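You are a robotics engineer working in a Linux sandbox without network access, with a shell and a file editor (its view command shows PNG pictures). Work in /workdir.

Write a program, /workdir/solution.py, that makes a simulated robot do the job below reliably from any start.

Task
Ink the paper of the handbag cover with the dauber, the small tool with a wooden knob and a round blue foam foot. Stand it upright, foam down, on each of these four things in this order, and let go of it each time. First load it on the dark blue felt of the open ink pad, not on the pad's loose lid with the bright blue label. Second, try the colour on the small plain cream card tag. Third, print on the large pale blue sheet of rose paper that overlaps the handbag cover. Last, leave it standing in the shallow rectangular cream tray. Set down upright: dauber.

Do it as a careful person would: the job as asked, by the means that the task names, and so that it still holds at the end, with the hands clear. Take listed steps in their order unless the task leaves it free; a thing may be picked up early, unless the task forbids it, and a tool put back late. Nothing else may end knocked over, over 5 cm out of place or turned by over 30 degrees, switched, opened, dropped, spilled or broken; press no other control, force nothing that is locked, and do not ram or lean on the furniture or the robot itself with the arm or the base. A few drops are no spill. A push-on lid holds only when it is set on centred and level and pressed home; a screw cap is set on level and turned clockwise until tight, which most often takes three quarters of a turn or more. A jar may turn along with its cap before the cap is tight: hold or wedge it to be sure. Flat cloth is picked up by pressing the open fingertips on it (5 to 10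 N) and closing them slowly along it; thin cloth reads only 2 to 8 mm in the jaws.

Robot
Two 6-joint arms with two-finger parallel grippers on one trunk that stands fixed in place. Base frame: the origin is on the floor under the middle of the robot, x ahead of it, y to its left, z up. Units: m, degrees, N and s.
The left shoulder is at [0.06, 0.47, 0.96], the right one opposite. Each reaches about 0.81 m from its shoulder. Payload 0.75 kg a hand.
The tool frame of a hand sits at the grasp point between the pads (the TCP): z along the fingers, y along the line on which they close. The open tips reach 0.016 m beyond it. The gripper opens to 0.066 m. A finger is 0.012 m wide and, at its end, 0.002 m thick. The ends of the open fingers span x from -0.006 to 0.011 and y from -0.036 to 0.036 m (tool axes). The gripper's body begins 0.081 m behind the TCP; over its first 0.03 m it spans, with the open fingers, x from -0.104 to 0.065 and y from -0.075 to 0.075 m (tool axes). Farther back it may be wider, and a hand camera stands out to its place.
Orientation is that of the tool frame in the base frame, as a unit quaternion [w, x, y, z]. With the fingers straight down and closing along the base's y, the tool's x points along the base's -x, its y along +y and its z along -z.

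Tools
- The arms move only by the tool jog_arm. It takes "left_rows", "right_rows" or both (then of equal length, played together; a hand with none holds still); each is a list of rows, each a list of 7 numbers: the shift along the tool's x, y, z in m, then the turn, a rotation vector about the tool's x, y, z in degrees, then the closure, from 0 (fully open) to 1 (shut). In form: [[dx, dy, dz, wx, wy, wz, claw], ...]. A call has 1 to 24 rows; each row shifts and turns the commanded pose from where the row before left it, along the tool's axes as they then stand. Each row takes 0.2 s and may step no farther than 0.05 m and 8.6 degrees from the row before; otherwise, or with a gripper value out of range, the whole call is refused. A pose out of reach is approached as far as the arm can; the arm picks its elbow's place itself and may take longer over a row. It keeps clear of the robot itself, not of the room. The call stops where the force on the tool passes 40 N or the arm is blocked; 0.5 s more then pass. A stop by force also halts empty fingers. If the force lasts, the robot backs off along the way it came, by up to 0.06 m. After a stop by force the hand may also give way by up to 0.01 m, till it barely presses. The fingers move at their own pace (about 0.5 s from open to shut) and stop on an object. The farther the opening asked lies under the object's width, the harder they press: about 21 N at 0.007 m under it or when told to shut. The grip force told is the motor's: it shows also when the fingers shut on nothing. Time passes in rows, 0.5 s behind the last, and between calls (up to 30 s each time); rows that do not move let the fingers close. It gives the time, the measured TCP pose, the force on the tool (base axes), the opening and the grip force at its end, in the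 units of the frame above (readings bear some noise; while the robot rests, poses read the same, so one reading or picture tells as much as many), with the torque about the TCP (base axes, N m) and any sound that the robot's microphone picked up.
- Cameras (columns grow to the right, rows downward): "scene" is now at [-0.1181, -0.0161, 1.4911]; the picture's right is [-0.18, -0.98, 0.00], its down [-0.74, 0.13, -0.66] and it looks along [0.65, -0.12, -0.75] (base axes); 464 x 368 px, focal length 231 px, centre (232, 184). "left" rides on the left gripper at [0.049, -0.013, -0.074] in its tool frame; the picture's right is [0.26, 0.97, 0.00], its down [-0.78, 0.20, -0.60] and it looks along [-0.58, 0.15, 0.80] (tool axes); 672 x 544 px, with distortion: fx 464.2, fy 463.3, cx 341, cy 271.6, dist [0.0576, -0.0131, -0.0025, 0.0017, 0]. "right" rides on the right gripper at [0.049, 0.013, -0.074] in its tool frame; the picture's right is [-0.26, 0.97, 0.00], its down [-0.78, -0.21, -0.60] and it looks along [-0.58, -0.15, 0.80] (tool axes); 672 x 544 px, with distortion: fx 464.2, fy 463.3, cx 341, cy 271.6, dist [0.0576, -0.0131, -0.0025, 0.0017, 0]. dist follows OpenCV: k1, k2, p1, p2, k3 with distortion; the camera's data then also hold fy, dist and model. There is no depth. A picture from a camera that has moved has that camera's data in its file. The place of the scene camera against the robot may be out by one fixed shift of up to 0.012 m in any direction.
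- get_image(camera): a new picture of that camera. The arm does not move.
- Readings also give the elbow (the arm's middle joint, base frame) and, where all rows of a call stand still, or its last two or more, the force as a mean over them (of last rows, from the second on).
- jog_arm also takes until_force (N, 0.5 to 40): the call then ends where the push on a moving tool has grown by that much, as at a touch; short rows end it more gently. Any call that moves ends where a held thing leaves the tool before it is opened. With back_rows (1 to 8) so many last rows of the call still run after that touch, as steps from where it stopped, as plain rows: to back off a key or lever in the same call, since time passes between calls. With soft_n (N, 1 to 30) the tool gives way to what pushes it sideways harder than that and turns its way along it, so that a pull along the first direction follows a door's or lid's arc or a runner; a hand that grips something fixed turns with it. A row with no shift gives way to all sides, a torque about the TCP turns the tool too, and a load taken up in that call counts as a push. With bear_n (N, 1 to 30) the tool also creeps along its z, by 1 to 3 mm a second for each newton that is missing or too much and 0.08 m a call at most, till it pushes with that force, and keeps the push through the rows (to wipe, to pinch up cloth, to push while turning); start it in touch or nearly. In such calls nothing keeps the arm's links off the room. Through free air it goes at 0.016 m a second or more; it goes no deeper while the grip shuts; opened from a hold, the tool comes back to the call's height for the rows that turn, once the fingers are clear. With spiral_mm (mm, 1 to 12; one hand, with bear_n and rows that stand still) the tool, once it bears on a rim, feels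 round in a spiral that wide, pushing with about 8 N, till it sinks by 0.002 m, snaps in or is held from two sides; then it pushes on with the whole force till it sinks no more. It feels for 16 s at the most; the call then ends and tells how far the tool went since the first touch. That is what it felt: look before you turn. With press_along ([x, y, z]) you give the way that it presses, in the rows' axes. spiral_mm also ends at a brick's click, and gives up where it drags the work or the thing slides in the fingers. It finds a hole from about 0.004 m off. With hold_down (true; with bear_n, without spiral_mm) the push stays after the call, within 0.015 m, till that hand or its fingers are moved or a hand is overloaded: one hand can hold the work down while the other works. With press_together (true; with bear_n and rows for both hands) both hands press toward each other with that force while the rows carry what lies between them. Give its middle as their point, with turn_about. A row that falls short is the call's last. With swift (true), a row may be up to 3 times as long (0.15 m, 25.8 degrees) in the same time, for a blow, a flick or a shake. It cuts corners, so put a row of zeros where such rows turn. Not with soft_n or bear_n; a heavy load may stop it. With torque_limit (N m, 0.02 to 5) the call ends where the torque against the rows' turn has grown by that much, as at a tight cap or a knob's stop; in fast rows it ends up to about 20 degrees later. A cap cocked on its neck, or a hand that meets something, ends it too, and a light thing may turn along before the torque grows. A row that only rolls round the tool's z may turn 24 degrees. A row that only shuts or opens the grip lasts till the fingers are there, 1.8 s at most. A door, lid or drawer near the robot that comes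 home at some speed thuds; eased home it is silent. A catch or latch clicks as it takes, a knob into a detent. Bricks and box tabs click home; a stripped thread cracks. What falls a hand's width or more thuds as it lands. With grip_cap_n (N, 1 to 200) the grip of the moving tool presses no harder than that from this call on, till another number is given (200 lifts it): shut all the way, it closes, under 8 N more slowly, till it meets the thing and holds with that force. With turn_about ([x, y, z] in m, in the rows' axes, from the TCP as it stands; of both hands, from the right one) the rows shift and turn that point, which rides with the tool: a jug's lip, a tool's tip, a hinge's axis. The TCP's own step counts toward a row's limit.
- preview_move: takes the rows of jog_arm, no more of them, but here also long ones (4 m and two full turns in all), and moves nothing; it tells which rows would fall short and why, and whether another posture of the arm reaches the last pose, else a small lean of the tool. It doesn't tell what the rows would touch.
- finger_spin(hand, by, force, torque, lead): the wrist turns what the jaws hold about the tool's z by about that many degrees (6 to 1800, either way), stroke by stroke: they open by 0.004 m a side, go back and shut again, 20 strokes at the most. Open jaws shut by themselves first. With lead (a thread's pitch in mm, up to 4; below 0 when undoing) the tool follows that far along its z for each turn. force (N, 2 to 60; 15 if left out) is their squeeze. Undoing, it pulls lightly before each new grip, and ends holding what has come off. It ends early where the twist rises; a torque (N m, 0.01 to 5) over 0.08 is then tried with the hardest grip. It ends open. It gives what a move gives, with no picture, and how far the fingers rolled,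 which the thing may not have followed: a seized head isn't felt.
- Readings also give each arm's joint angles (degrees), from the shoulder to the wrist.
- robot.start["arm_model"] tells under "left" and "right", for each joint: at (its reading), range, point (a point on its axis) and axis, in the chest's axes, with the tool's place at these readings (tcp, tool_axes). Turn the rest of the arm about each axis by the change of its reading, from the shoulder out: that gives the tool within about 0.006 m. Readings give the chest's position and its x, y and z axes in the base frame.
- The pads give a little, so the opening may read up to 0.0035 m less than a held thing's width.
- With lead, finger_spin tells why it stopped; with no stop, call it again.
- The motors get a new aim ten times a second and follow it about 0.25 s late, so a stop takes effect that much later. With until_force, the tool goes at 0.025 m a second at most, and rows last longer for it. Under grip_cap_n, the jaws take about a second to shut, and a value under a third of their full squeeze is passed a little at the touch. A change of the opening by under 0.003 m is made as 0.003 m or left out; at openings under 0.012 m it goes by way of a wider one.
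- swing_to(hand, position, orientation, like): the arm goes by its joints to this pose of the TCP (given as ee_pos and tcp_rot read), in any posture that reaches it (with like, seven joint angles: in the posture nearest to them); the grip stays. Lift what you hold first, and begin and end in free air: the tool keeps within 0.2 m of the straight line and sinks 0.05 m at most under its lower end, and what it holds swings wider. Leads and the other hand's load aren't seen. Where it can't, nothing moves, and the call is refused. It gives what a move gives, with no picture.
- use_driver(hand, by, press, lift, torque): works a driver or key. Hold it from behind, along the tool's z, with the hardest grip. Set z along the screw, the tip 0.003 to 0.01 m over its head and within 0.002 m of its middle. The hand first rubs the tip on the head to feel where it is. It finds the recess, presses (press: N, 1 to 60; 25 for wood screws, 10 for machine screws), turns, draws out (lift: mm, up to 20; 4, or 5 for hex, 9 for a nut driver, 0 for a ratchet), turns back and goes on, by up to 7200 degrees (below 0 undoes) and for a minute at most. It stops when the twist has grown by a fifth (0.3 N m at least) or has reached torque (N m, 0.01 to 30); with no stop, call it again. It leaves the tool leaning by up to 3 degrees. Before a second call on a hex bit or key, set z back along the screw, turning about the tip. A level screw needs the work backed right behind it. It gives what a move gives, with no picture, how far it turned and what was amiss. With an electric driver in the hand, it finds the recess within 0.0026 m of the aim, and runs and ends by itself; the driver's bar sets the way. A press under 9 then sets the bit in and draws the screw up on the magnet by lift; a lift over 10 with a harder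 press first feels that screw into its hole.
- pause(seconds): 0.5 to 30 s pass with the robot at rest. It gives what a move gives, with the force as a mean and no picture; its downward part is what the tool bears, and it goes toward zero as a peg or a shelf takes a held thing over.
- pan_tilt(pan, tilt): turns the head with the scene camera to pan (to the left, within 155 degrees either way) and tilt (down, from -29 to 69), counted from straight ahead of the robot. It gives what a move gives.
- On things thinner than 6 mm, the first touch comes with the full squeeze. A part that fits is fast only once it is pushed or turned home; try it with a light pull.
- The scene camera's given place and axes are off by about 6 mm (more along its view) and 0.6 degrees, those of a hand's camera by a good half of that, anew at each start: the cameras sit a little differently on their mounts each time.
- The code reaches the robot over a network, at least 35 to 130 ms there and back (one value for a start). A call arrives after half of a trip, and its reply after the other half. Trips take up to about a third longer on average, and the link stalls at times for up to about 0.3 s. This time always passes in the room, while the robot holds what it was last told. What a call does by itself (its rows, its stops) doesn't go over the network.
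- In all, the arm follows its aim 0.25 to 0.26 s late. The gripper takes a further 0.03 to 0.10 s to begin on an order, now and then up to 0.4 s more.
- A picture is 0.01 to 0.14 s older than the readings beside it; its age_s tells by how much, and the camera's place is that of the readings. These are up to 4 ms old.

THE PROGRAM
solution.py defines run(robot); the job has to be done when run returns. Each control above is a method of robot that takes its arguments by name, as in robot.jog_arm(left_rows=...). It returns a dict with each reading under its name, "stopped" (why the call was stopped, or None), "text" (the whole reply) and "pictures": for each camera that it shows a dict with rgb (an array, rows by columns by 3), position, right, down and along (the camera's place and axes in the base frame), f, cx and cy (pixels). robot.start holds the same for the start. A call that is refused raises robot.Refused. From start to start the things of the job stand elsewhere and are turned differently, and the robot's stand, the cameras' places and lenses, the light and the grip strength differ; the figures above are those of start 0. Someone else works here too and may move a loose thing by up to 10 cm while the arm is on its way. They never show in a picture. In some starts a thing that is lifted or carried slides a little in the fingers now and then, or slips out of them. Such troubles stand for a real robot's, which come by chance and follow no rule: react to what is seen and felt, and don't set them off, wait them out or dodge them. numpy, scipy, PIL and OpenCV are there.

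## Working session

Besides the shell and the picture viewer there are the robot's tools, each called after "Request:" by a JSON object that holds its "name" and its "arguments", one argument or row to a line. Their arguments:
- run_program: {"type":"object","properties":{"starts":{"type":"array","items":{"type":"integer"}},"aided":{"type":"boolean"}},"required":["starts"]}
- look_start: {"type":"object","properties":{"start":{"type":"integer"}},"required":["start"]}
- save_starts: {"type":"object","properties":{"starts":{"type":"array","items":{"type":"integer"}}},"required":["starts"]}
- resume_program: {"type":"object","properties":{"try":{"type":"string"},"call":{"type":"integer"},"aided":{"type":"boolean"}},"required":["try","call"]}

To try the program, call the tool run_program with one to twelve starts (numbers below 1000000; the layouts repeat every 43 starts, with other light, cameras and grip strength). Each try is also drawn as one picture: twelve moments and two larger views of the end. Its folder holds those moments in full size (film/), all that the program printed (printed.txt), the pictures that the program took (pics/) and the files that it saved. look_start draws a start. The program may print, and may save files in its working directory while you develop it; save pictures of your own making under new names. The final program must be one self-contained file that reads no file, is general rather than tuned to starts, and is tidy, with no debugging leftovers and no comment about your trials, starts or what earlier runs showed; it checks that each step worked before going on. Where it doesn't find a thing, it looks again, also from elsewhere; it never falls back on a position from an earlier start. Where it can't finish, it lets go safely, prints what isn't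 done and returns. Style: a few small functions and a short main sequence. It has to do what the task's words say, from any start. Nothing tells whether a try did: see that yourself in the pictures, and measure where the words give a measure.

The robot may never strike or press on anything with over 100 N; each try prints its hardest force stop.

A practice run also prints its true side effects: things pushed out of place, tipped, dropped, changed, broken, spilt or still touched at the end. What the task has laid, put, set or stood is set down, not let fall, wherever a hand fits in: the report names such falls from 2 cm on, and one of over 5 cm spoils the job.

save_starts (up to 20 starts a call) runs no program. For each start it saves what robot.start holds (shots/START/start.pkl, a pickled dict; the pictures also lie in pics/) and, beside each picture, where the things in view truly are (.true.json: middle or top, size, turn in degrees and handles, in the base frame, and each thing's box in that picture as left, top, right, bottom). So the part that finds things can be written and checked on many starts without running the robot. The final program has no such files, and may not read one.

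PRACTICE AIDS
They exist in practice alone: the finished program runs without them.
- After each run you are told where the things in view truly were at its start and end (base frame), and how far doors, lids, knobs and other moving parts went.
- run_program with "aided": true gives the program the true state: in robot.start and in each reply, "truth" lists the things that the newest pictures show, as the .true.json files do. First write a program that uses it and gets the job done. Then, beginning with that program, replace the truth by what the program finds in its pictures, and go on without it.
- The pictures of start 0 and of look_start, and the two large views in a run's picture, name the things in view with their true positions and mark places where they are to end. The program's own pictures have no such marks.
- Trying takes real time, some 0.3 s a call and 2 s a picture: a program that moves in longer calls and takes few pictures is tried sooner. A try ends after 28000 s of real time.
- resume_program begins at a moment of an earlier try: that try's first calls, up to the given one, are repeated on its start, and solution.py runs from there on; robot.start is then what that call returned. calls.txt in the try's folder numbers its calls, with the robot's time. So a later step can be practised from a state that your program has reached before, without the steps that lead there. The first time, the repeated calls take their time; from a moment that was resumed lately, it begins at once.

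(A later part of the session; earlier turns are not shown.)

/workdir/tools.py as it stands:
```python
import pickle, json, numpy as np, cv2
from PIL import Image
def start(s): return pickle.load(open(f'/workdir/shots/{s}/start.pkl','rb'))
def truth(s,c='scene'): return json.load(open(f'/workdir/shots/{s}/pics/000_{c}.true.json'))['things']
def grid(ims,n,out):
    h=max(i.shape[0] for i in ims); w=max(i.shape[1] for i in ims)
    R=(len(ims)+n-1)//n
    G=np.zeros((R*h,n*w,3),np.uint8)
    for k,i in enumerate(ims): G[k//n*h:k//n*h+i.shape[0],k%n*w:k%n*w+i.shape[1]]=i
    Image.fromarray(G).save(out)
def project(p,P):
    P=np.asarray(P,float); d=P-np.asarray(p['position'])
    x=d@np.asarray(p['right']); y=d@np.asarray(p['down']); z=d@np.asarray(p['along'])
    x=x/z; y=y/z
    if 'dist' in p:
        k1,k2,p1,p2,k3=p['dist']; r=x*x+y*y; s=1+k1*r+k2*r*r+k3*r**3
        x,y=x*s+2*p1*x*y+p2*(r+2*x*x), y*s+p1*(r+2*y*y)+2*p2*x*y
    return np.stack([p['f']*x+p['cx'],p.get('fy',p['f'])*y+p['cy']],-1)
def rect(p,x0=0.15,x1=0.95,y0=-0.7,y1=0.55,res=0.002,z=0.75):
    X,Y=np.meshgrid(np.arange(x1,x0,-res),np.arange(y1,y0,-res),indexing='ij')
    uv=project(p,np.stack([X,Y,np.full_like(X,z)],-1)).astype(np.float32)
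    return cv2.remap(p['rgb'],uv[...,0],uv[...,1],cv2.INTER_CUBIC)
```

View /workdir/tmp/r0.png

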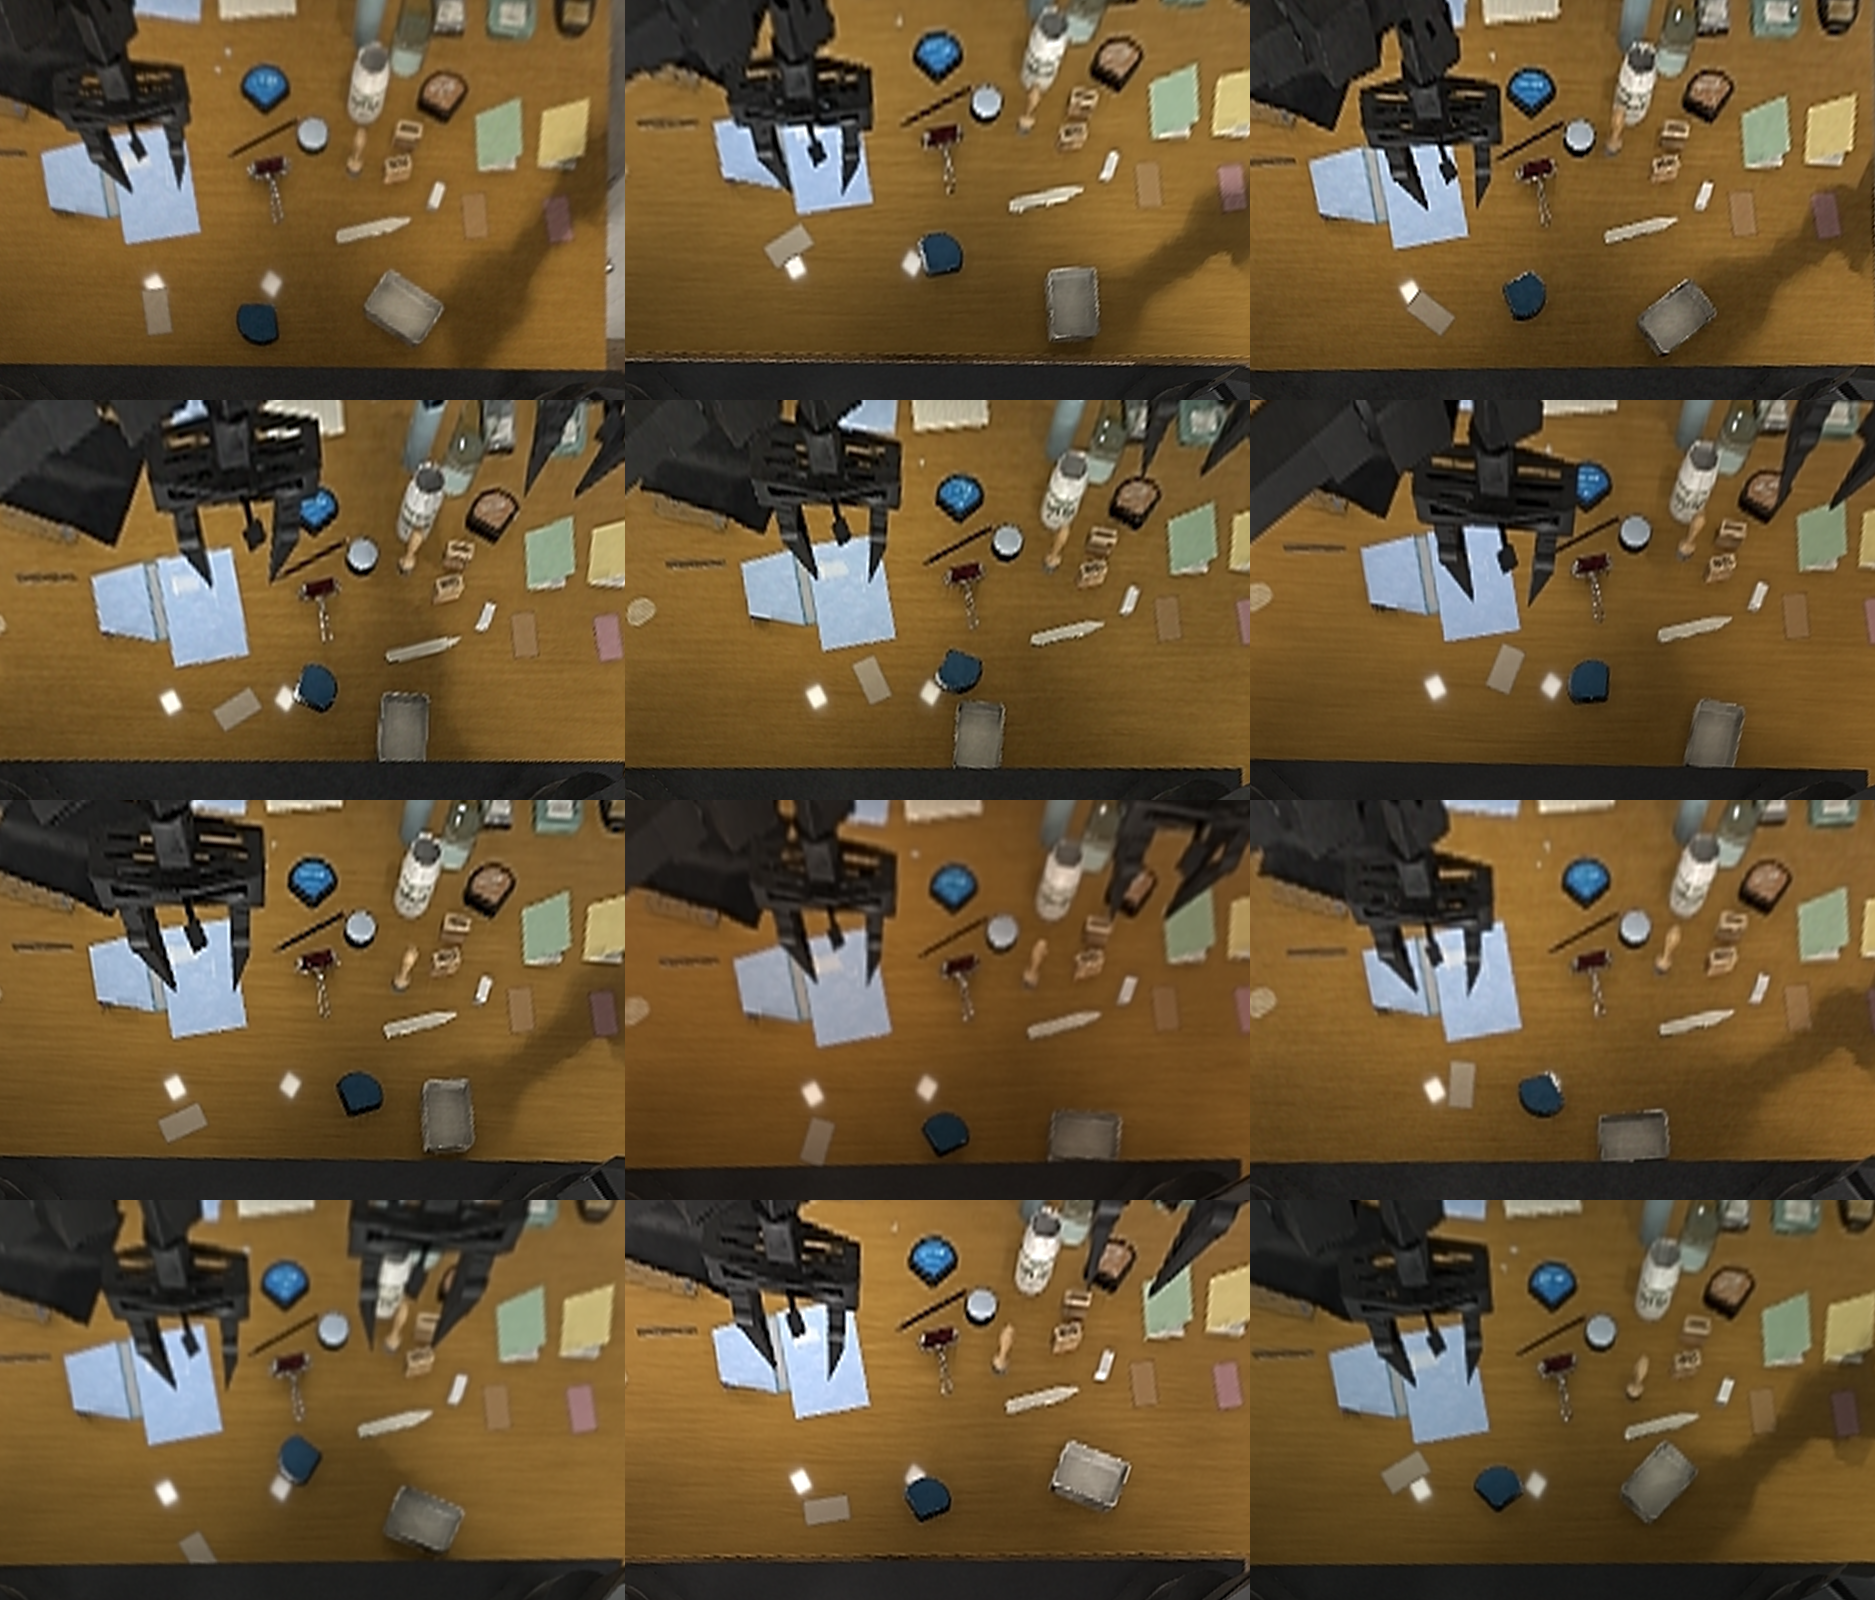

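View /workdir/tmp/r12.png

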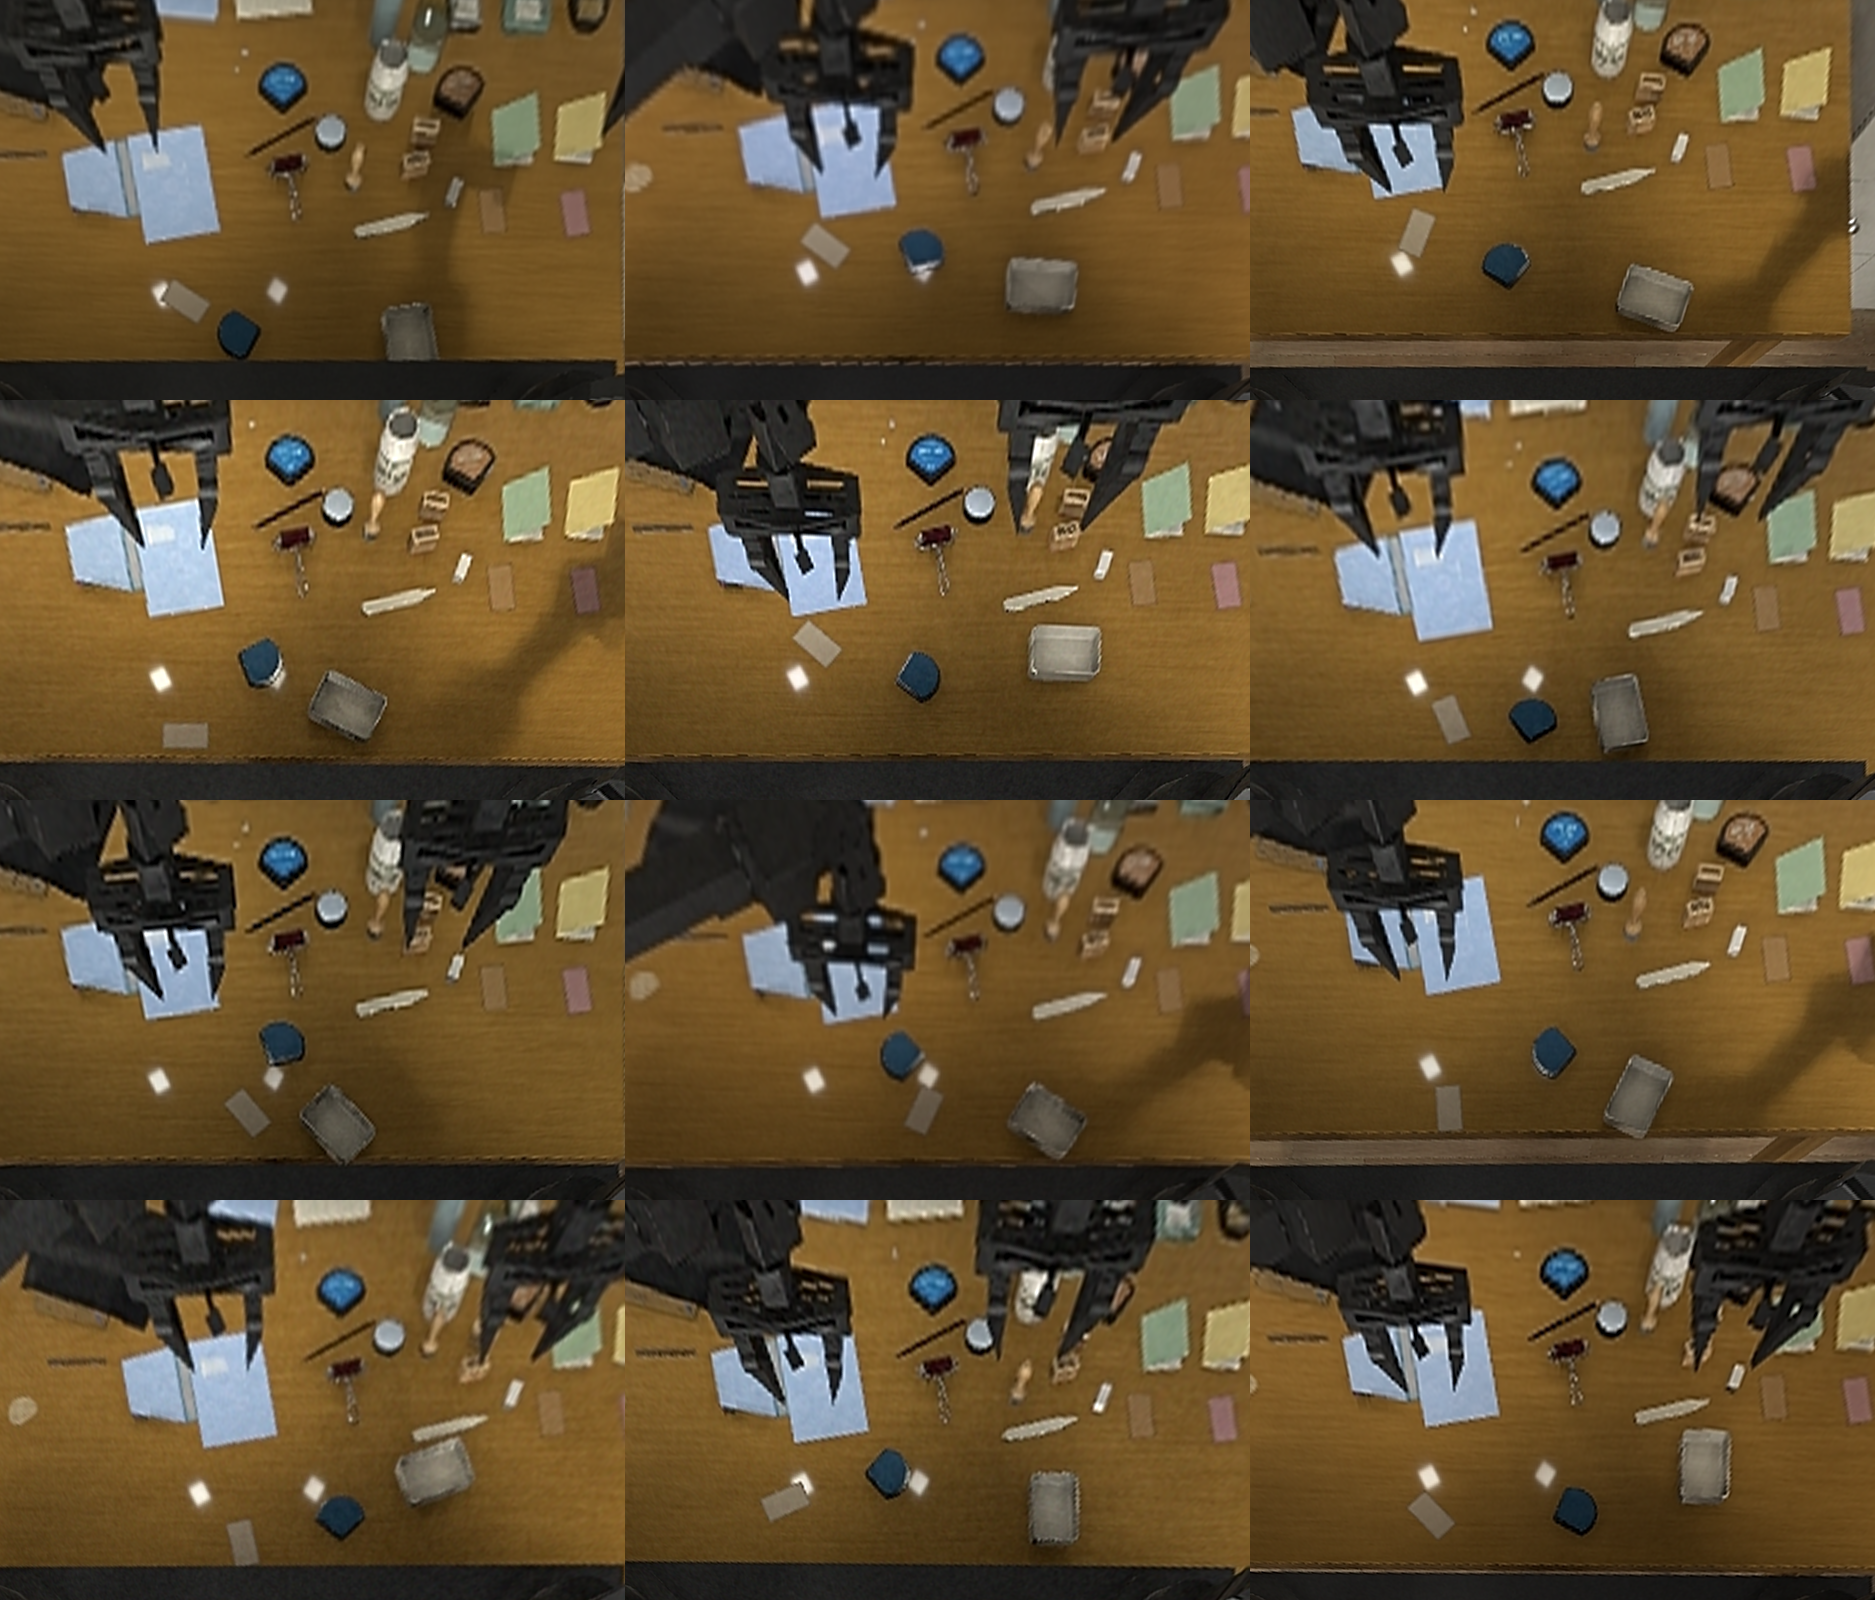

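```bash
cd /workdir; python3 -c "
from tools import *
grid([start(s)['pictures']['right']['rgb'] for s in (9,10,13,16,22,28)],3,'tmp/a.png')
for s in (9,10,13):
  for t in truth(s,'right'): print(s,t)
"
```

```text
9 {'name': 'ink dauber', 'centre': [0.639, -0.229, 0.783], 'size': [0.032, 0.032, 0.066], 'yaw': -2.0, 'tilt': 0, 'foot_top_z': [0.75, 0.816], 'box': [354, 320, 382, 378]}
9 {'name': 'ink pad', 'centre': [0.415, -0.048, 0.756], 'size': [0.098, 0.089, 0.012], 'yaw': 10.0, 'tilt': 0, 'foot_top_z': [0.75, 0.762], 'box': [456, 21, 576, 142]}
9 {'name': 'card tag', 'centre': [0.231, 0.153, 0.75], 'size': [0.05, 0.09, 0.0], 'yaw': 120.0, 'tilt': 0, 'foot_top_z': [0.75, 0.75]}
9 {'name': 'rose paper', 'centre': [0.568, 0.197, 0.751], 'corners': [[0.684, 0.142, 0.75], [0.659, 0.288, 0.751], [0.452, 0.253, 0.75], [0.477, 0.107, 0.75]], 'top_z': 0.751, 'own_corners': [[0.452, 0.253, 0.75], [0.477, 0.107, 0.75], [0.684, 0.142, 0.75], [0.659, 0.288, 0.751]], 'lies_open': 1.0}
9 {'name': 'scrap tray', 'top': [0.285, -0.283, 0.753], 'size': [0.07, 0.11], 'yaw': -22.0}
9 {'name': 'scrap tray', 'centre': [0.285, -0.283, 0.762], 'size': [0.13, 0.09, 0.025], 'yaw': 66.0, 'tilt': 0, 'foot_top_z': [0.75, 0.775], 'box': [59, -8, 256, 94]}
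9 {'name': 'bone folder', 'centre': [0.485, -0.234, 0.753], 'size': [0.148, 0.021, 0.006], 'yaw': -76.0, 'tilt': 0, 'foot_top_z': [0.75, 0.756], 'box': [259, 179, 390, 255]}
9 {'name': 'brayer', 'centre': [0.547, -0.04, 0.753], 'size': [0.092, 0.108, 0.011], 'yaw': -78.0, 'tilt': 5, 'foot_top_z': [0.743, 0.764], 'box': [503, 263, 525, 287]}
9 {'name': 'brayer roller', 'centre': [0.597, -0.029, 0.761], 'moves': 'turns', 'axis': [0.22, -0.98, 0.0], 'pivot': [0.597, -0.029, 0.761], 'now': 0.0, 'shut_open': [0.0, 360.0], 'box': [516, 267, 535, 290]}
9 {'name': 'handbag cover', 'centre': [0.591, 0.225, 0.75], 'size': [0.102, 0.153, 0.001], 'yaw': -80.0, 'tilt': 0, 'foot_top_z': [0.75, 0.751]}
9 {'name': 'handbag cover spine', 'centre': [0.58, 0.288, 0.751], 'moves': 'turns', 'axis': [-0.98, -0.17, 0.0], 'pivot': [0.582, 0.275, 0.75], 'now': -0.4, 'shut_open': [90.0, 0.0]}
9 {'name': 'rubber stamp', 'centre': [0.59, -0.275, 0.763], 'size': [0.05, 0.027, 0.027], 'yaw': -78.0, 'tilt': 0, 'foot_top_z': [0.75, 0.777], 'box': [289, 293, 340, 337]}
9 {'name': 'handbag cover back panel', 'centre': [0.569, 0.347, 0.757], 'moves': 'turns', 'axis': [-0.98, -0.17, 0.0], 'pivot': [0.577, 0.301, 0.75], 'now': -7.8, 'shut_open': [90.0, 0.0]}
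9 {'name': 'pencil', 'centre': [0.657, -0.015, 0.754], 'size': [0.166, 0.008, 0.007], 'yaw': -62.0, 'tilt': 0, 'foot_top_z': [0.75, 0.757], 'box': [499, 311, 552, 345]}
9 {'name': 'eraser', 'centre': [0.545, -0.355, 0.756], 'size': [0.045, 0.02, 0.012], 'yaw': -20.0, 'tilt': 0, 'foot_top_z': [0.75, 0.762], 'box': [221, 276, 245, 314]}
10 {'name': 'ink dauber', 'centre': [0.6, -0.201, 0.783], 'size': [0.032, 0.032, 0.066], 'yaw': -163.0, 'tilt': 0, 'foot_top_z': [0.75, 0.816], 'box': [429, 257, 469, 311]}
10 {'name': 'ink pad', 'centre': [0.336, -0.055, 0.756], 'size': [0.098, 0.089, 0.012], 'yaw': -109.0, 'tilt': 0, 'foot_top_z': [0.75, 0.762], 'box': [542, -7, 573, -4]}
10 {'name': 'card tag', 'centre': [0.32, 0.143, 0.75], 'size': [0.05, 0.09, 0.0], 'yaw': 8.0, 'tilt': 0, 'foot_top_z': [0.75, 0.75]}
10 {'name': 'rose paper', 'centre': [0.618, 0.147, 0.751], 'corners': [[0.734, 0.092, 0.75], [0.709, 0.238, 0.751], [0.502, 0.203, 0.75], [0.527, 0.057, 0.75]], 'top_z': 0.751, 'own_corners': [[0.502, 0.203, 0.75], [0.527, 0.057, 0.75], [0.734, 0.092, 0.75], [0.709, 0.238, 0.751]], 'lies_open': 1.0}
10 {'name': 'scrap tray', 'top': [0.371, -0.368, 0.753], 'size': [0.07, 0.11], 'yaw': 160.0}
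10 {'name': 'scrap tray', 'centre': [0.371, -0.368, 0.762], 'size': [0.13, 0.09, 0.025], 'yaw': -112.0, 'tilt': 0, 'foot_top_z': [0.75, 0.775], 'box': [110, 58, 281, 179]}
10 {'name': 'bone folder', 'centre': [0.535, -0.284, 0.753], 'size': [0.148, 0.021, 0.006], 'yaw': -76.0, 'tilt': 0, 'foot_top_z': [0.75, 0.756], 'box': [296, 202, 418, 277]}
10 {'name': 'handbag cover', 'centre': [0.641, 0.175, 0.75], 'size': [0.102, 0.153, 0.001], 'yaw': -80.0, 'tilt': 0, 'foot_top_z': [0.75, 0.751]}
10 {'name': 'handbag cover spine', 'centre': [0.63, 0.238, 0.751], 'moves': 'turns', 'axis': [-0.98, -0.17, 0.0], 'pivot': [0.632, 0.225, 0.75], 'now': -0.4, 'shut_open': [90.0, 0.0]}
10 {'name': 'handbag cover back panel', 'centre': [0.619, 0.297, 0.757], 'moves': 'turns', 'axis': [-0.98, -0.17, 0.0], 'pivot': [0.627, 0.251, 0.75], 'now': -7.8, 'shut_open': [90.0, 0.0]}
10 {'name': 'brayer', 'centre': [0.597, -0.09, 0.753], 'size': [0.092, 0.108, 0.011], 'yaw': -78.0, 'tilt': 5, 'foot_top_z': [0.743, 0.764], 'box': [523, 267, 557, 296]}
10 {'name': 'handbag cover flap', 'centre': [0.615, 0.322, 0.75], 'moves': 'turns', 'axis': [-0.98, -0.17, 0.0], 'pivot': [0.61, 0.35, 0.751], 'now': 90.3, 'shut_open': [90.0, 0.0]}
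10 {'name': 'brayer roller', 'centre': [0.647, -0.079, 0.761], 'moves': 'turns', 'axis': [0.22, -0.98, 0.0], 'pivot': [0.647, -0.079, 0.761], 'now': 0.0, 'shut_open': [0.0, 360.0], 'box': [535, 271, 567, 297]}
13 {'name': 'ink dauber', 'centre': [0.61, -0.263, 0.783], 'size': [0.032, 0.032, 0.066], 'yaw': 6.0, 'tilt': 0, 'foot_top_z': [0.75, 0.816], 'box': [343, 285, 374, 347]}
13 {'name': 'ink pad', 'centre': [0.431, -0.043, 0.756], 'size': [0.098, 0.089, 0.012], 'yaw': -116.0, 'tilt': 0, 'foot_top_z': [0.75, 0.762], 'box': [543, -5, 684, 131]}
13 {'name': 'card tag', 'centre': [0.447, 0.146, 0.75], 'size': [0.05, 0.09, 0.0], 'yaw': -37.0, 'tilt': 0, 'foot_top_z': [0.75, 0.75]}
13 {'name': 'rose paper', 'centre': [0.618, 0.097, 0.751], 'corners': [[0.734, 0.042, 0.75], [0.709, 0.188, 0.751], [0.502, 0.153, 0.75], [0.527, 0.007, 0.75]], 'top_z': 0.751, 'own_corners': [[0.502, 0.153, 0.75], [0.527, 0.007, 0.75], [0.734, 0.042, 0.75], [0.709, 0.188, 0.751]], 'lies_open': 1.0}
13 {'name': 'scrap tray', 'top': [0.358, -0.274, 0.753], 'size': [0.07, 0.11], 'yaw': -1.0}
13 {'name': 'scrap tray', 'centre': [0.358, -0.274, 0.762], 'size': [0.13, 0.09, 0.025], 'yaw': 87.0, 'tilt': 0, 'foot_top_z': [0.75, 0.775], 'box': [165, -5, 376, 116]}
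13 {'name': 'bone folder', 'centre': [0.535, -0.334, 0.753], 'size': [0.148, 0.021, 0.006], 'yaw': -76.0, 'tilt': 0, 'foot_top_z': [0.75, 0.756], 'box': [207, 213, 343, 276]}
13 {'name': 'brayer', 'centre': [0.597, -0.14, 0.753], 'size': [0.092, 0.108, 0.011], 'yaw': -78.0, 'tilt': 5, 'foot_top_z': [0.743, 0.764], 'box': [450, 224, 543, 327]}
13 {'name': 'handbag cover', 'centre': [0.641, 0.125, 0.75], 'size': [0.102, 0.153, 0.001], 'yaw': -80.0, 'tilt': 0, 'foot_top_z': [0.75, 0.751]}
13 {'name': 'handbag cover spine', 'centre': [0.63, 0.188, 0.751], 'moves': 'turns', 'axis': [-0.98, -0.17, 0.0], 'pivot': [0.632, 0.175, 0.75], 'now': -0.4, 'shut_open': [90.0, 0.0]}
13 {'name': 'brayer roller', 'centre': [0.647, -0.129, 0.761], 'moves': 'turns', 'axis': [0.22, -0.98, 0.0], 'pivot': [0.647, -0.129, 0.761], 'now': 0.0, 'shut_open': [0.0, 360.0], 'box': [463, 294, 531, 331]}
13 {'name': 'handbag cover back panel', 'centre': [0.619, 0.247, 0.757], 'moves': 'turns', 'axis': [-0.98, -0.17, 0.0], 'pivot': [0.627, 0.201, 0.75], 'now': -7.8, 'shut_open': [90.0, 0.0]}
13 {'name': 'rubber stamp', 'centre': [0.64, -0.375, 0.763], 'size': [0.05, 0.027, 0.027], 'yaw': -78.0, 'tilt': 0, 'foot_top_z': [0.75, 0.777], 'box': [234, 318, 289, 361]}
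13 {'name': 'eraser', 'centre': [0.595, -0.455, 0.756], 'size': [0.045, 0.02, 0.012], 'yaw': -20.0, 'tilt': 0, 'foot_top_z': [0.75, 0.762], 'box': [186, 318, 190, 334]}
```

View /workdir/tmp/a.png

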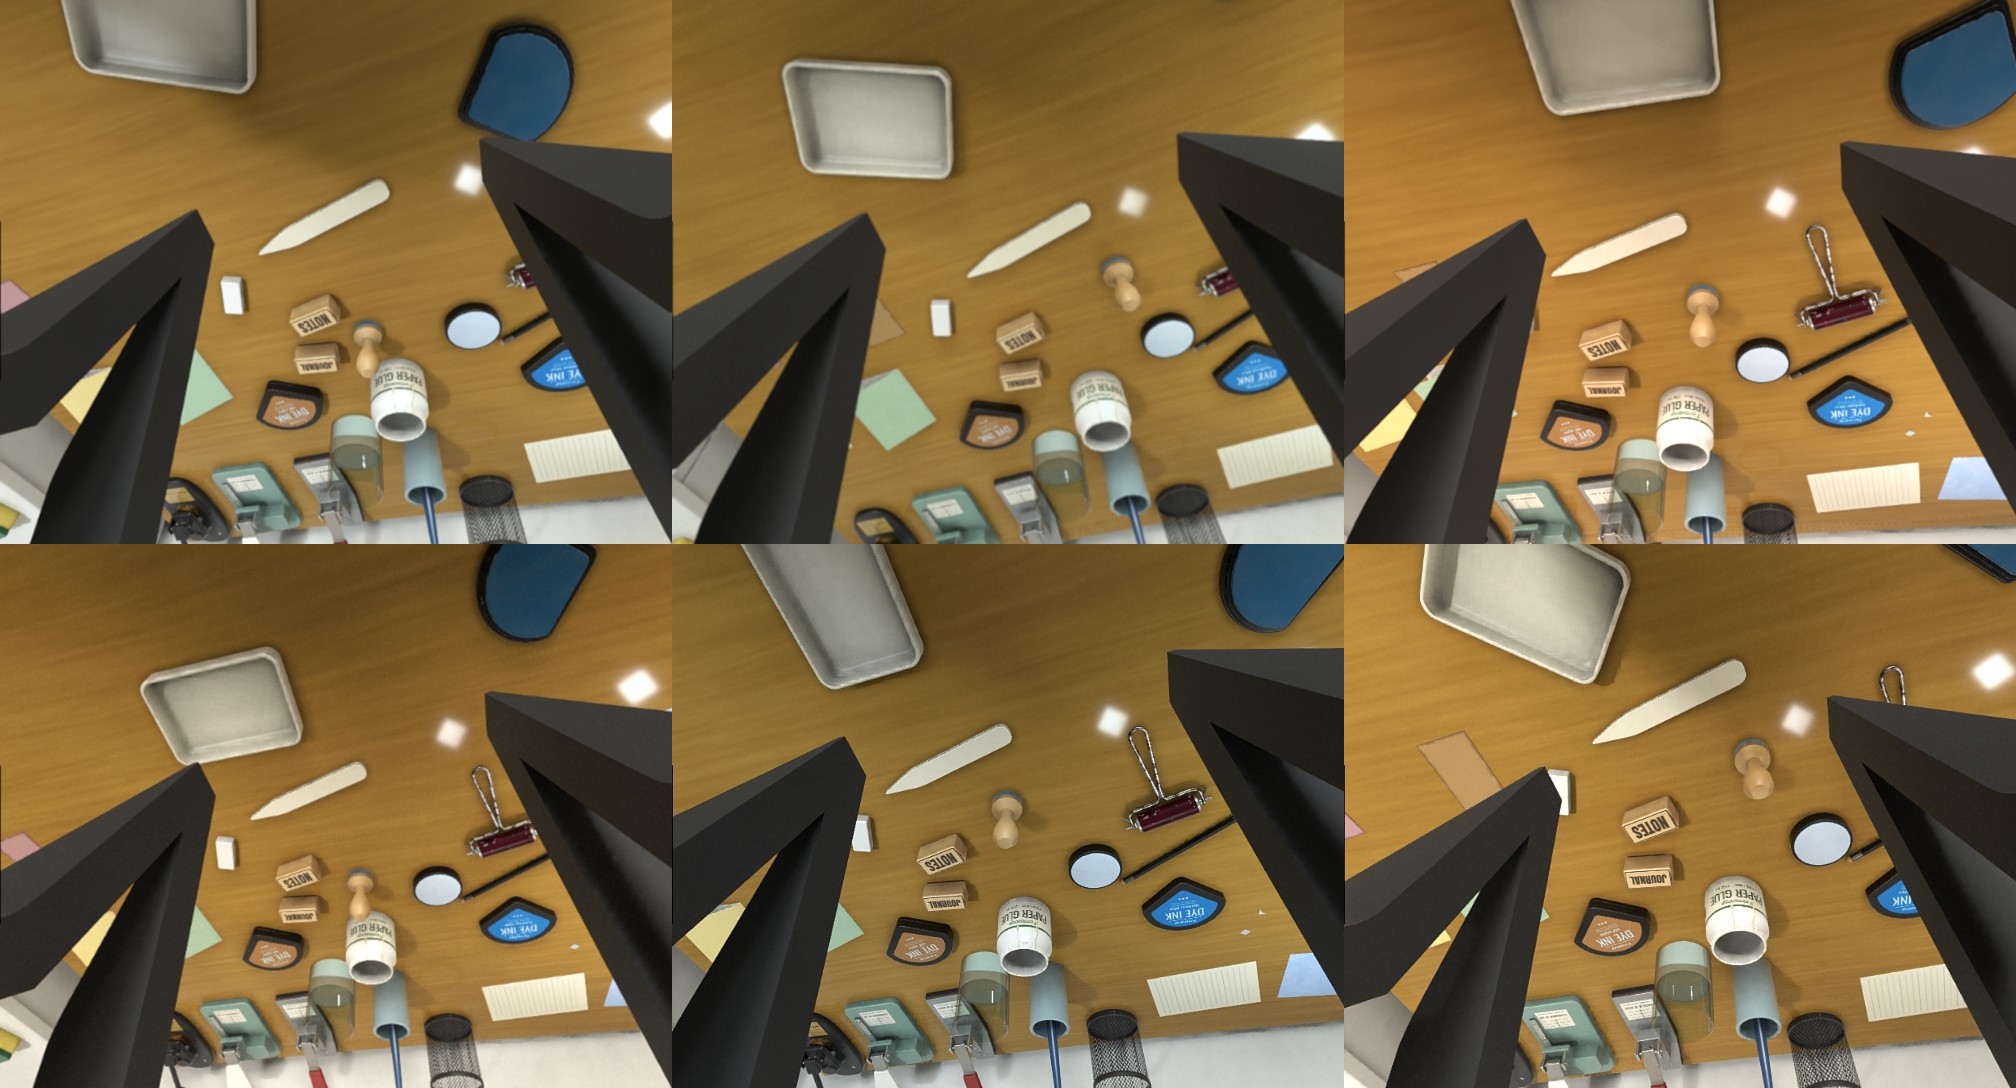

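```bash
cd /workdir; cat > solution.py <<'E'
import numpy as np, pickle
from scipy.spatial.transform import Rotation as Rot
def pose(r,h):
    q=r[h+'_tcp_rot']; return np.array(r[h+'_ee_pos']),Rot.from_quat([q[1],q[2],q[3],q[0]])
def ori(az,tilt,up=False):
    a,t=np.radians([az,tilt]); z=np.array([np.sin(t)*np.cos(a),np.sin(t)*np.sin(a),-np.cos(t)])
    y=np.array([-np.sin(a),np.cos(a),0])*(-1 if up else 1)
    return Rot.from_matrix(np.c_[np.cross(y,z),y,z])
def quat(R):
    q=R.as_quat(); return [float(v) for v in (q[3],q[0],q[1],q[2])]
def run(robot):
    log=[]
    def show(tag,r,h='right'):
        log.append((tag,r)); print(tag,r['time_s'],r[h+'_ee_pos'],r[h+'_tcp_rot'],r[h+'_force'],r[h+'_joint angles'],r['stopped'],list(r.get('pictures',{})))
    D=np.array([t for t in robot.start['truth'] if t['name']=='ink dauber'][0]['centre'])
    print(D)
    show('start',robot.start)
    for i in range(3):
        r=robot.jog_arm(right_rows=[[0,0,0,0,0,0,0]]); show('zero',r)
    print(r['text'])
    for i in range(4):
        r=robot.jog_arm(right_rows=[[0,0.003,0,0,0,0,0]]); show('y3',r)
    for i in range(4):
        r=robot.jog_arm(right_rows=[[0,0,-0.003,0,0,0,0]]); show('z-3',r)
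    r=robot.preview_move(right_rows=[[-0.6,0,0,0,0,0,0]]); print(r)
    az=np.degrees(np.arctan2(D[1]+.47,D[0]-.06))
    R=ori(az,30)
    p=D+[0,0,0.02]-R.apply([0,0,0.12])
    r=robot.swing_to(hand='right',position=list(p),orientation=quat(R)); print(p,quat(R)); show('swing',r); print(r['text'])
    r=robot.get_image(camera='right'); show('img',r); print(r['text'])
    r=robot.get_image(camera='scene'); show('img',r)
    for i in range(3):
        r=robot.jog_arm(right_rows=[[0,0,0.015,0,0,0,0]]*2); show('fwd',r)
        r=robot.get_image(camera='right'); show('img',r)
    r=robot.jog_arm(right_rows=[[0,0,-0.03,0,0,0,0]]*5); show('back',r)
    R=ori(az+20,35,True)
    p=D+[0,0,0.15]
    try:
        r=robot.swing_to(hand='right',position=list(p),orientation=quat(R)); print(p,quat(R)); show('swing',r); print(r['text'])
        r=robot.get_image(camera='right'); show('img',r)
        r=robot.get_image(camera='scene'); show('img',r)
        for i in range(2):
            d=R.inv().apply([0,0,-0.02])
            r=robot.jog_arm(right_rows=[[*d,0,0,0,0]]*2); show('down',r)
            r=robot.get_image(camera='right'); show('img',r)
        r=robot.jog_arm(right_rows=[[*-d,0,0,0,0]]*6); show('up',r)
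    except robot.Refused as e: print(e)
    try:
        r=robot.swing_to(hand='right',position=[0.45,-0.2,0.95],orientation=quat(ori(0,0))); show('swing',r)
        r=robot.swing_to(hand='left',position=[0.45,0.1,1.0],orientation=quat(ori(-90,55))); show('swing',r,'left')
        r=robot.get_image(camera='left'); show('img',r,'left')
        r=robot.jog_arm(right_rows=[[0,0,0,0,0,7.5,0.6]]*12); show('turn',r)
        r=robot.get_image(camera='left'); show('img',r,'left')
    except robot.Refused as e: print(e)
    pickle.dump(log,open('log.pkl','wb'))
E
```

```text
(no output)
```

Request:
{"name": "run_program", "arguments": {
  "starts": [10],
  "aided": true
}}

```text
start 10: the program crashed; ended at 11 s after 14 calls; force stops 0; side effects: none; picture: runs/004_start10/film.png
truly, at the start (base frame, m): ink dauber middle [0.6, -0.201, 0.783], turned -163.0 degrees; ink pad middle [0.336, -0.055, 0.756], turned -109.0 degrees; card tag middle [0.32, 0.143, 0.75], turned 8.0 degrees; rose paper middle [0.618, 0.147, 0.751], its own corners [[0.502, 0.203, 0.75], [0.527, 0.057, 0.75], [0.734, 0.092, 0.75], [0.709, 0.238, 0.751]], 100% lying open; scrap tray top [0.371, -0.368, 0.753], turned 160.0 degrees; scrap tray middle [0.371, -0.368, 0.762], turned -112.0 degrees; bone folder middle [0.535, -0.284, 0.753], turned -76.0 degrees; handbag cover middle [0.641, 0.175, 0.75], turned -80.0 degrees; handbag cover spine middle [0.63, 0.238, 0.751], turned to -0.4 degrees (shut 90.0, open 0.0); handbag cover back panel middle [0.619, 0.297, 0.757], turned to -7.8 degrees (shut 90.0, open 0.0); brayer middle [0.597, -0.09, 0.753], turned -78.0 degrees; handbag cover flap middle [0.615, 0.322, 0.75], turned to 90.3 degrees (shut 90.0, open 0.0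); brayer roller middle [0.647, -0.079, 0.761], turned to 0.0 degrees (shut 0.0, open 360.0)
truly, at the end (base frame, m): ink dauber middle [0.6, -0.201, 0.783], turned -163.0 degrees; ink pad middle [0.336, -0.055, 0.756], turned -109.0 degrees; card tag middle [0.32, 0.143, 0.75], turned 8.0 degrees; rose paper middle [0.618, 0.147, 0.751], its own corners [[0.502, 0.203, 0.75], [0.527, 0.057, 0.75], [0.734, 0.092, 0.75], [0.709, 0.238, 0.751]], 100% lying open; scrap tray top [0.371, -0.368, 0.753], turned 160.0 degrees; bone folder middle [0.535, -0.284, 0.753], turned -76.0 degrees; rubber stamp middle [0.64, -0.325, 0.763], turned -78.0 degrees; brayer middle [0.597, -0.09, 0.753], turned -78.0 degrees; glue jar lid middle [0.71, -0.164, 0.756], turned -90.0 degrees; eraser middle [0.595, -0.405, 0.756], turned -20.0 degrees; brayer roller middle [0.647, -0.079, 0.761], turned to 0.0 degrees (shut 0.0, open 360.0); rubber stamp middle [0.705, -0.345, 0.763], turned -98.0 degrees; glue jar middle [0.775, -0.265, 0.787], turned -102.0 degrees; scrap tray middle [0.371, -0.368, 0.762], turned -112.0 degrees; pencil middle [0.707, -0.065, 0.754], turned -62.0 degrees; card tag middle [0.565, -0.485, 0.75], turned -84.0 degrees
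truly, parts that move: handbag cover spine turns from 90 (shut) to 0 (open) degrees: -0.4 at the start, -0.4 to -0.4 on the way, -0.4 at the end; handbag cover back panel turns from 90 (shut) to 0 (open) degrees: -7.8 at the start, -7.8 to -7.8 on the way, -7.8 at the end; handbag cover flap turns from 90 (shut) to 0 (open) degrees: 90.3 at the start, 90.3 to 90.3 on the way, 90.3 at the end; brayer roller turns from 0 (shut) to 360 (open) degrees: 0 at the start, 0 to 0 on the way, 0 at the end
der', 'centre': [0.535, -0.284, 0.753], 'size': [0.148, 0.021, 0.006], 'yaw': -76.0, 'tilt': 0, 'foot_top_z': [0.75, 0.756]}, {'name': 'handbag cover back panel', 'centre': [0.619, 0.297, 0.757], 'moves': 'turns', 'axis': [-0.98, -0.17, 0.0], 'pivot': [0.627, 0.251, 0.75], 'now': -7.8, 'shut_open': [90.0, 0.0]}, {'name': 'brayer', 'centre': [0.597, -0.09, 0.753], 'size': [0.092, 0.108, 0.011], 'yaw': -78.0, 'tilt': 5, 'foot_top_z': [0.743, 0.764]}, {'name': 'handbag cover flap', 'centre': [0.615, 0.322, 0.75], 'moves': 'turns', 'axis': [-0.98, -0.17, 0.0], 'pivot': [0.61, 0.35, 0.751], 'now': 90.3, 'shut_open': [90.0, 0.0]}, {'name': 'brayer roller', 'centre': [0.647, -0.079, 0.761], 'moves': 'turns', 'axis': [0.22, -0.98, 0.0], 'pivot': [0.647, -0.079, 0.761], 'now': 0.0, 'shut_open': [0.0, 360.0]}], 'pictures': {}}
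[ 0.54629465 -0.22775322  0.90692305] [0.2519393852343825, -0.22122734276922723, 0.9402505861223837, 0.0592776878386976]
swing 10.7 [0.5447, -0.2277, 0.9044] [0.248, -0.223, 0.941, 0.059] [2.1, 2.1, 5.2] [26.5, 23.6, 0.0, 92.7, 0.1, 34.1, -0.2] None []
time_s: 10.7
left_ee_pos: [0.3364, 0.1096, 1.0152]
left_tcp_rot: [-0.004, 0.001, 1.0, 0.007]
left_force: [2.0, -2.0, 1.7]
left_wrist_torque: [0.04, 0.04, -0.01]
left_gripper_width: 0.066
left_gripper_force: 0.0
left_joint angles: [52.5, 19.8, 0.0, 71.6, 0.0, 89.5, 52.4]
left_elbow: [0.156, 0.3449, 1.2221]
right_ee_pos: [0.5447, -0.2277, 0.9044]
right_tcp_rot: [0.248, -0.223, 0.941, 0.059]
right_force: [2.1, 2.1, 5.2]
right_wrist_torque: [-0.19, 0.23, 0.01]
right_gripper_width: 0.066
right_gripper_force: 0.1
right_joint angles: [26.5, 23.6, 0.0, 92.7, 0.1, 34.1, -0.2]
right_elbow: [0.2161, -0.3919, 1.2112]
chest position: [0.0001, -0.0, 0.9601]
chest axes: [[1.0, 0.0, 0.0], [0.0, 1.0, 0.0], [0.0, 0.0, 1.0]]
head pan, tilt: [-5.8, 59.0]
Traceback (most recent call last):
  File "solution.py", line 30, in run
    r=robot.get_image(camera='right'); show('img',r); print(r['text'])
                                       ~~~~^^^^^^^^^
  File "solution.py", line 14, in show
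    log.append((tag,r)); print(tag,r['time_s'],r[h+'_ee_pos'],r[h+'_tcp_rot'],r[h+'_force'],r[h+'_joint angles'],r['stopped'],list(r.get('pictures',{})))
                                   ~^^^^^^^^^^
KeyError: 'time_s'
```

```bash
cd /workdir; cut -c1-400 runs/004_start10/printed.txt | head -45 | grep -v "^left\|^right\|^chest"; python3 - <<'E'
s=open('solution.py').read()
s=s.replace("log.append((tag,r)); print(","log.append((tag,r))\n        if 'time_s' in r: print(")
s=s.replace("; print(r['text'])","").replace("    print(r['text'])\n","").replace("print(r)","print(r['text'])")
open('solution.py','w').write(s)
E
```

```text
[ 0.6   -0.201  0.783]
start 0.0 [0.3445, -0.2374, 1.0978] [-0.002, 0.001, 1.0, -0.003] [0.3, 0.2, 0.4] [39.3, 2.4, 0.0, 79.9, -0.1, 98.2, 39.3] None ['scene', 'right', 'left']
zero 0.8 [0.3446, -0.2373, 1.0978] [-0.004, 0.001, 1.0, -0.002] [1.5, 1.9, 1.8] [39.2, 2.4, 0.0, 79.9, 0.1, 98.2, 39.3] None []
zero 1.5 [0.3446, -0.2374, 1.0978] [-0.004, 0.001, 1.0, -0.002] [1.2, 0.5, 1.3] [39.2, 2.4, 0.0, 79.9, 0.1, 98.2, 39.3] None []
zero 2.3 [0.3446, -0.2375, 1.0977] [-0.004, 0.001, 1.0, -0.002] [1.1, 1.4, 1.1] [39.2, 2.4, 0.0, 79.9, 0.1, 98.2, 39.3] None []
time_s: 2.3
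head pan, tilt: [-5.8, 59.0]
y3 3.1 [0.3449, -0.2365, 1.0993] [-0.001, 0.001, 1.0, -0.001] [-10.4, -8.9, -9.9] [39.3, 2.4, 0.0, 79.6, 0.1, 98.2, 39.3] None []
y3 4.0 [0.3442, -0.2334, 1.0999] [-0.001, 0.001, 1.0, -0.001] [-11.3, -10.0, -10.2] [39.8, 2.6, 0.0, 79.1, 0.1, 98.4, 39.8] None []
y3 4.7 [0.3439, -0.2309, 1.1005] [-0.002, 0.0, 1.0, -0.001] [-10.8, -11.2, -9.7] [40.1, 2.9, 0.0, 78.7, 0.1, 98.6, 40.1] None []
y3 5.5 [0.3437, -0.2277, 1.0997] [-0.002, 0.0, 1.0, -0.001] [-11.4, -10.5, -9.5] [40.5, 3.4, 0.0, 78.3, 0.1, 98.6, 40.5] None []
z-3 6.2 [0.344, -0.2271, 1.1021] [-0.002, 0.0, 1.0, -0.001] [-11.8, -10.2, -9.7] [40.5, 3.6, 0.0, 77.6, 0.1, 99.1, 40.5] None []
z-3 7.0 [0.3437, -0.2273, 1.1054] [-0.002, 0.0, 1.0, -0.001] [-11.8, -10.7, -10.2] [40.5, 3.6, 0.0, 76.9, 0.1, 99.7, 40.5] None []
z-3 7.8 [0.3436, -0.2269, 1.1085] [-0.002, 0.001, 1.0, -0.001] [-10.0, -10.2, -9.6] [40.6, 3.7, 0.0, 76.1, 0.1, 100.4, 40.6] None []
z-3 8.6 [0.3433, -0.2265, 1.111] [-0.002, 0.001, 1.0, -0.001] [-11.4, -10.4, -10.8] [40.6, 3.8, 0.0, 75.5, 0.1, 100.9, 40.7] None []
{'stopped': None, 'text': 'right hand would fall short: row 1 (row 1: joint 5 at its end (1 is at the shoulder); short by 0.456 m and 0.0 degrees; no clear posture reaches the last pose from here)', 'right hand would fall short': 'row 1 (row 1: joint 5 at its end (1 is at the shoulder); short by 0.456 m and 0.0 degrees; no clear posture reaches the last pose from here)', 'truth': [{'name': 'ink da
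[ 0.54629465 -0.22775322  0.90692305] [0.2519393852343825, -0.22122734276922723, 0.9402505861223837, 0.0592776878386976]
swing 10.7 [0.5447, -0.2277, 0.9044] [0.248, -0.223, 0.941, 0.059] [2.1, 2.1, 5.2] [26.5, 23.6, 0.0, 92.7, 0.1, 34.1, -0.2] None []
time_s: 10.7
```

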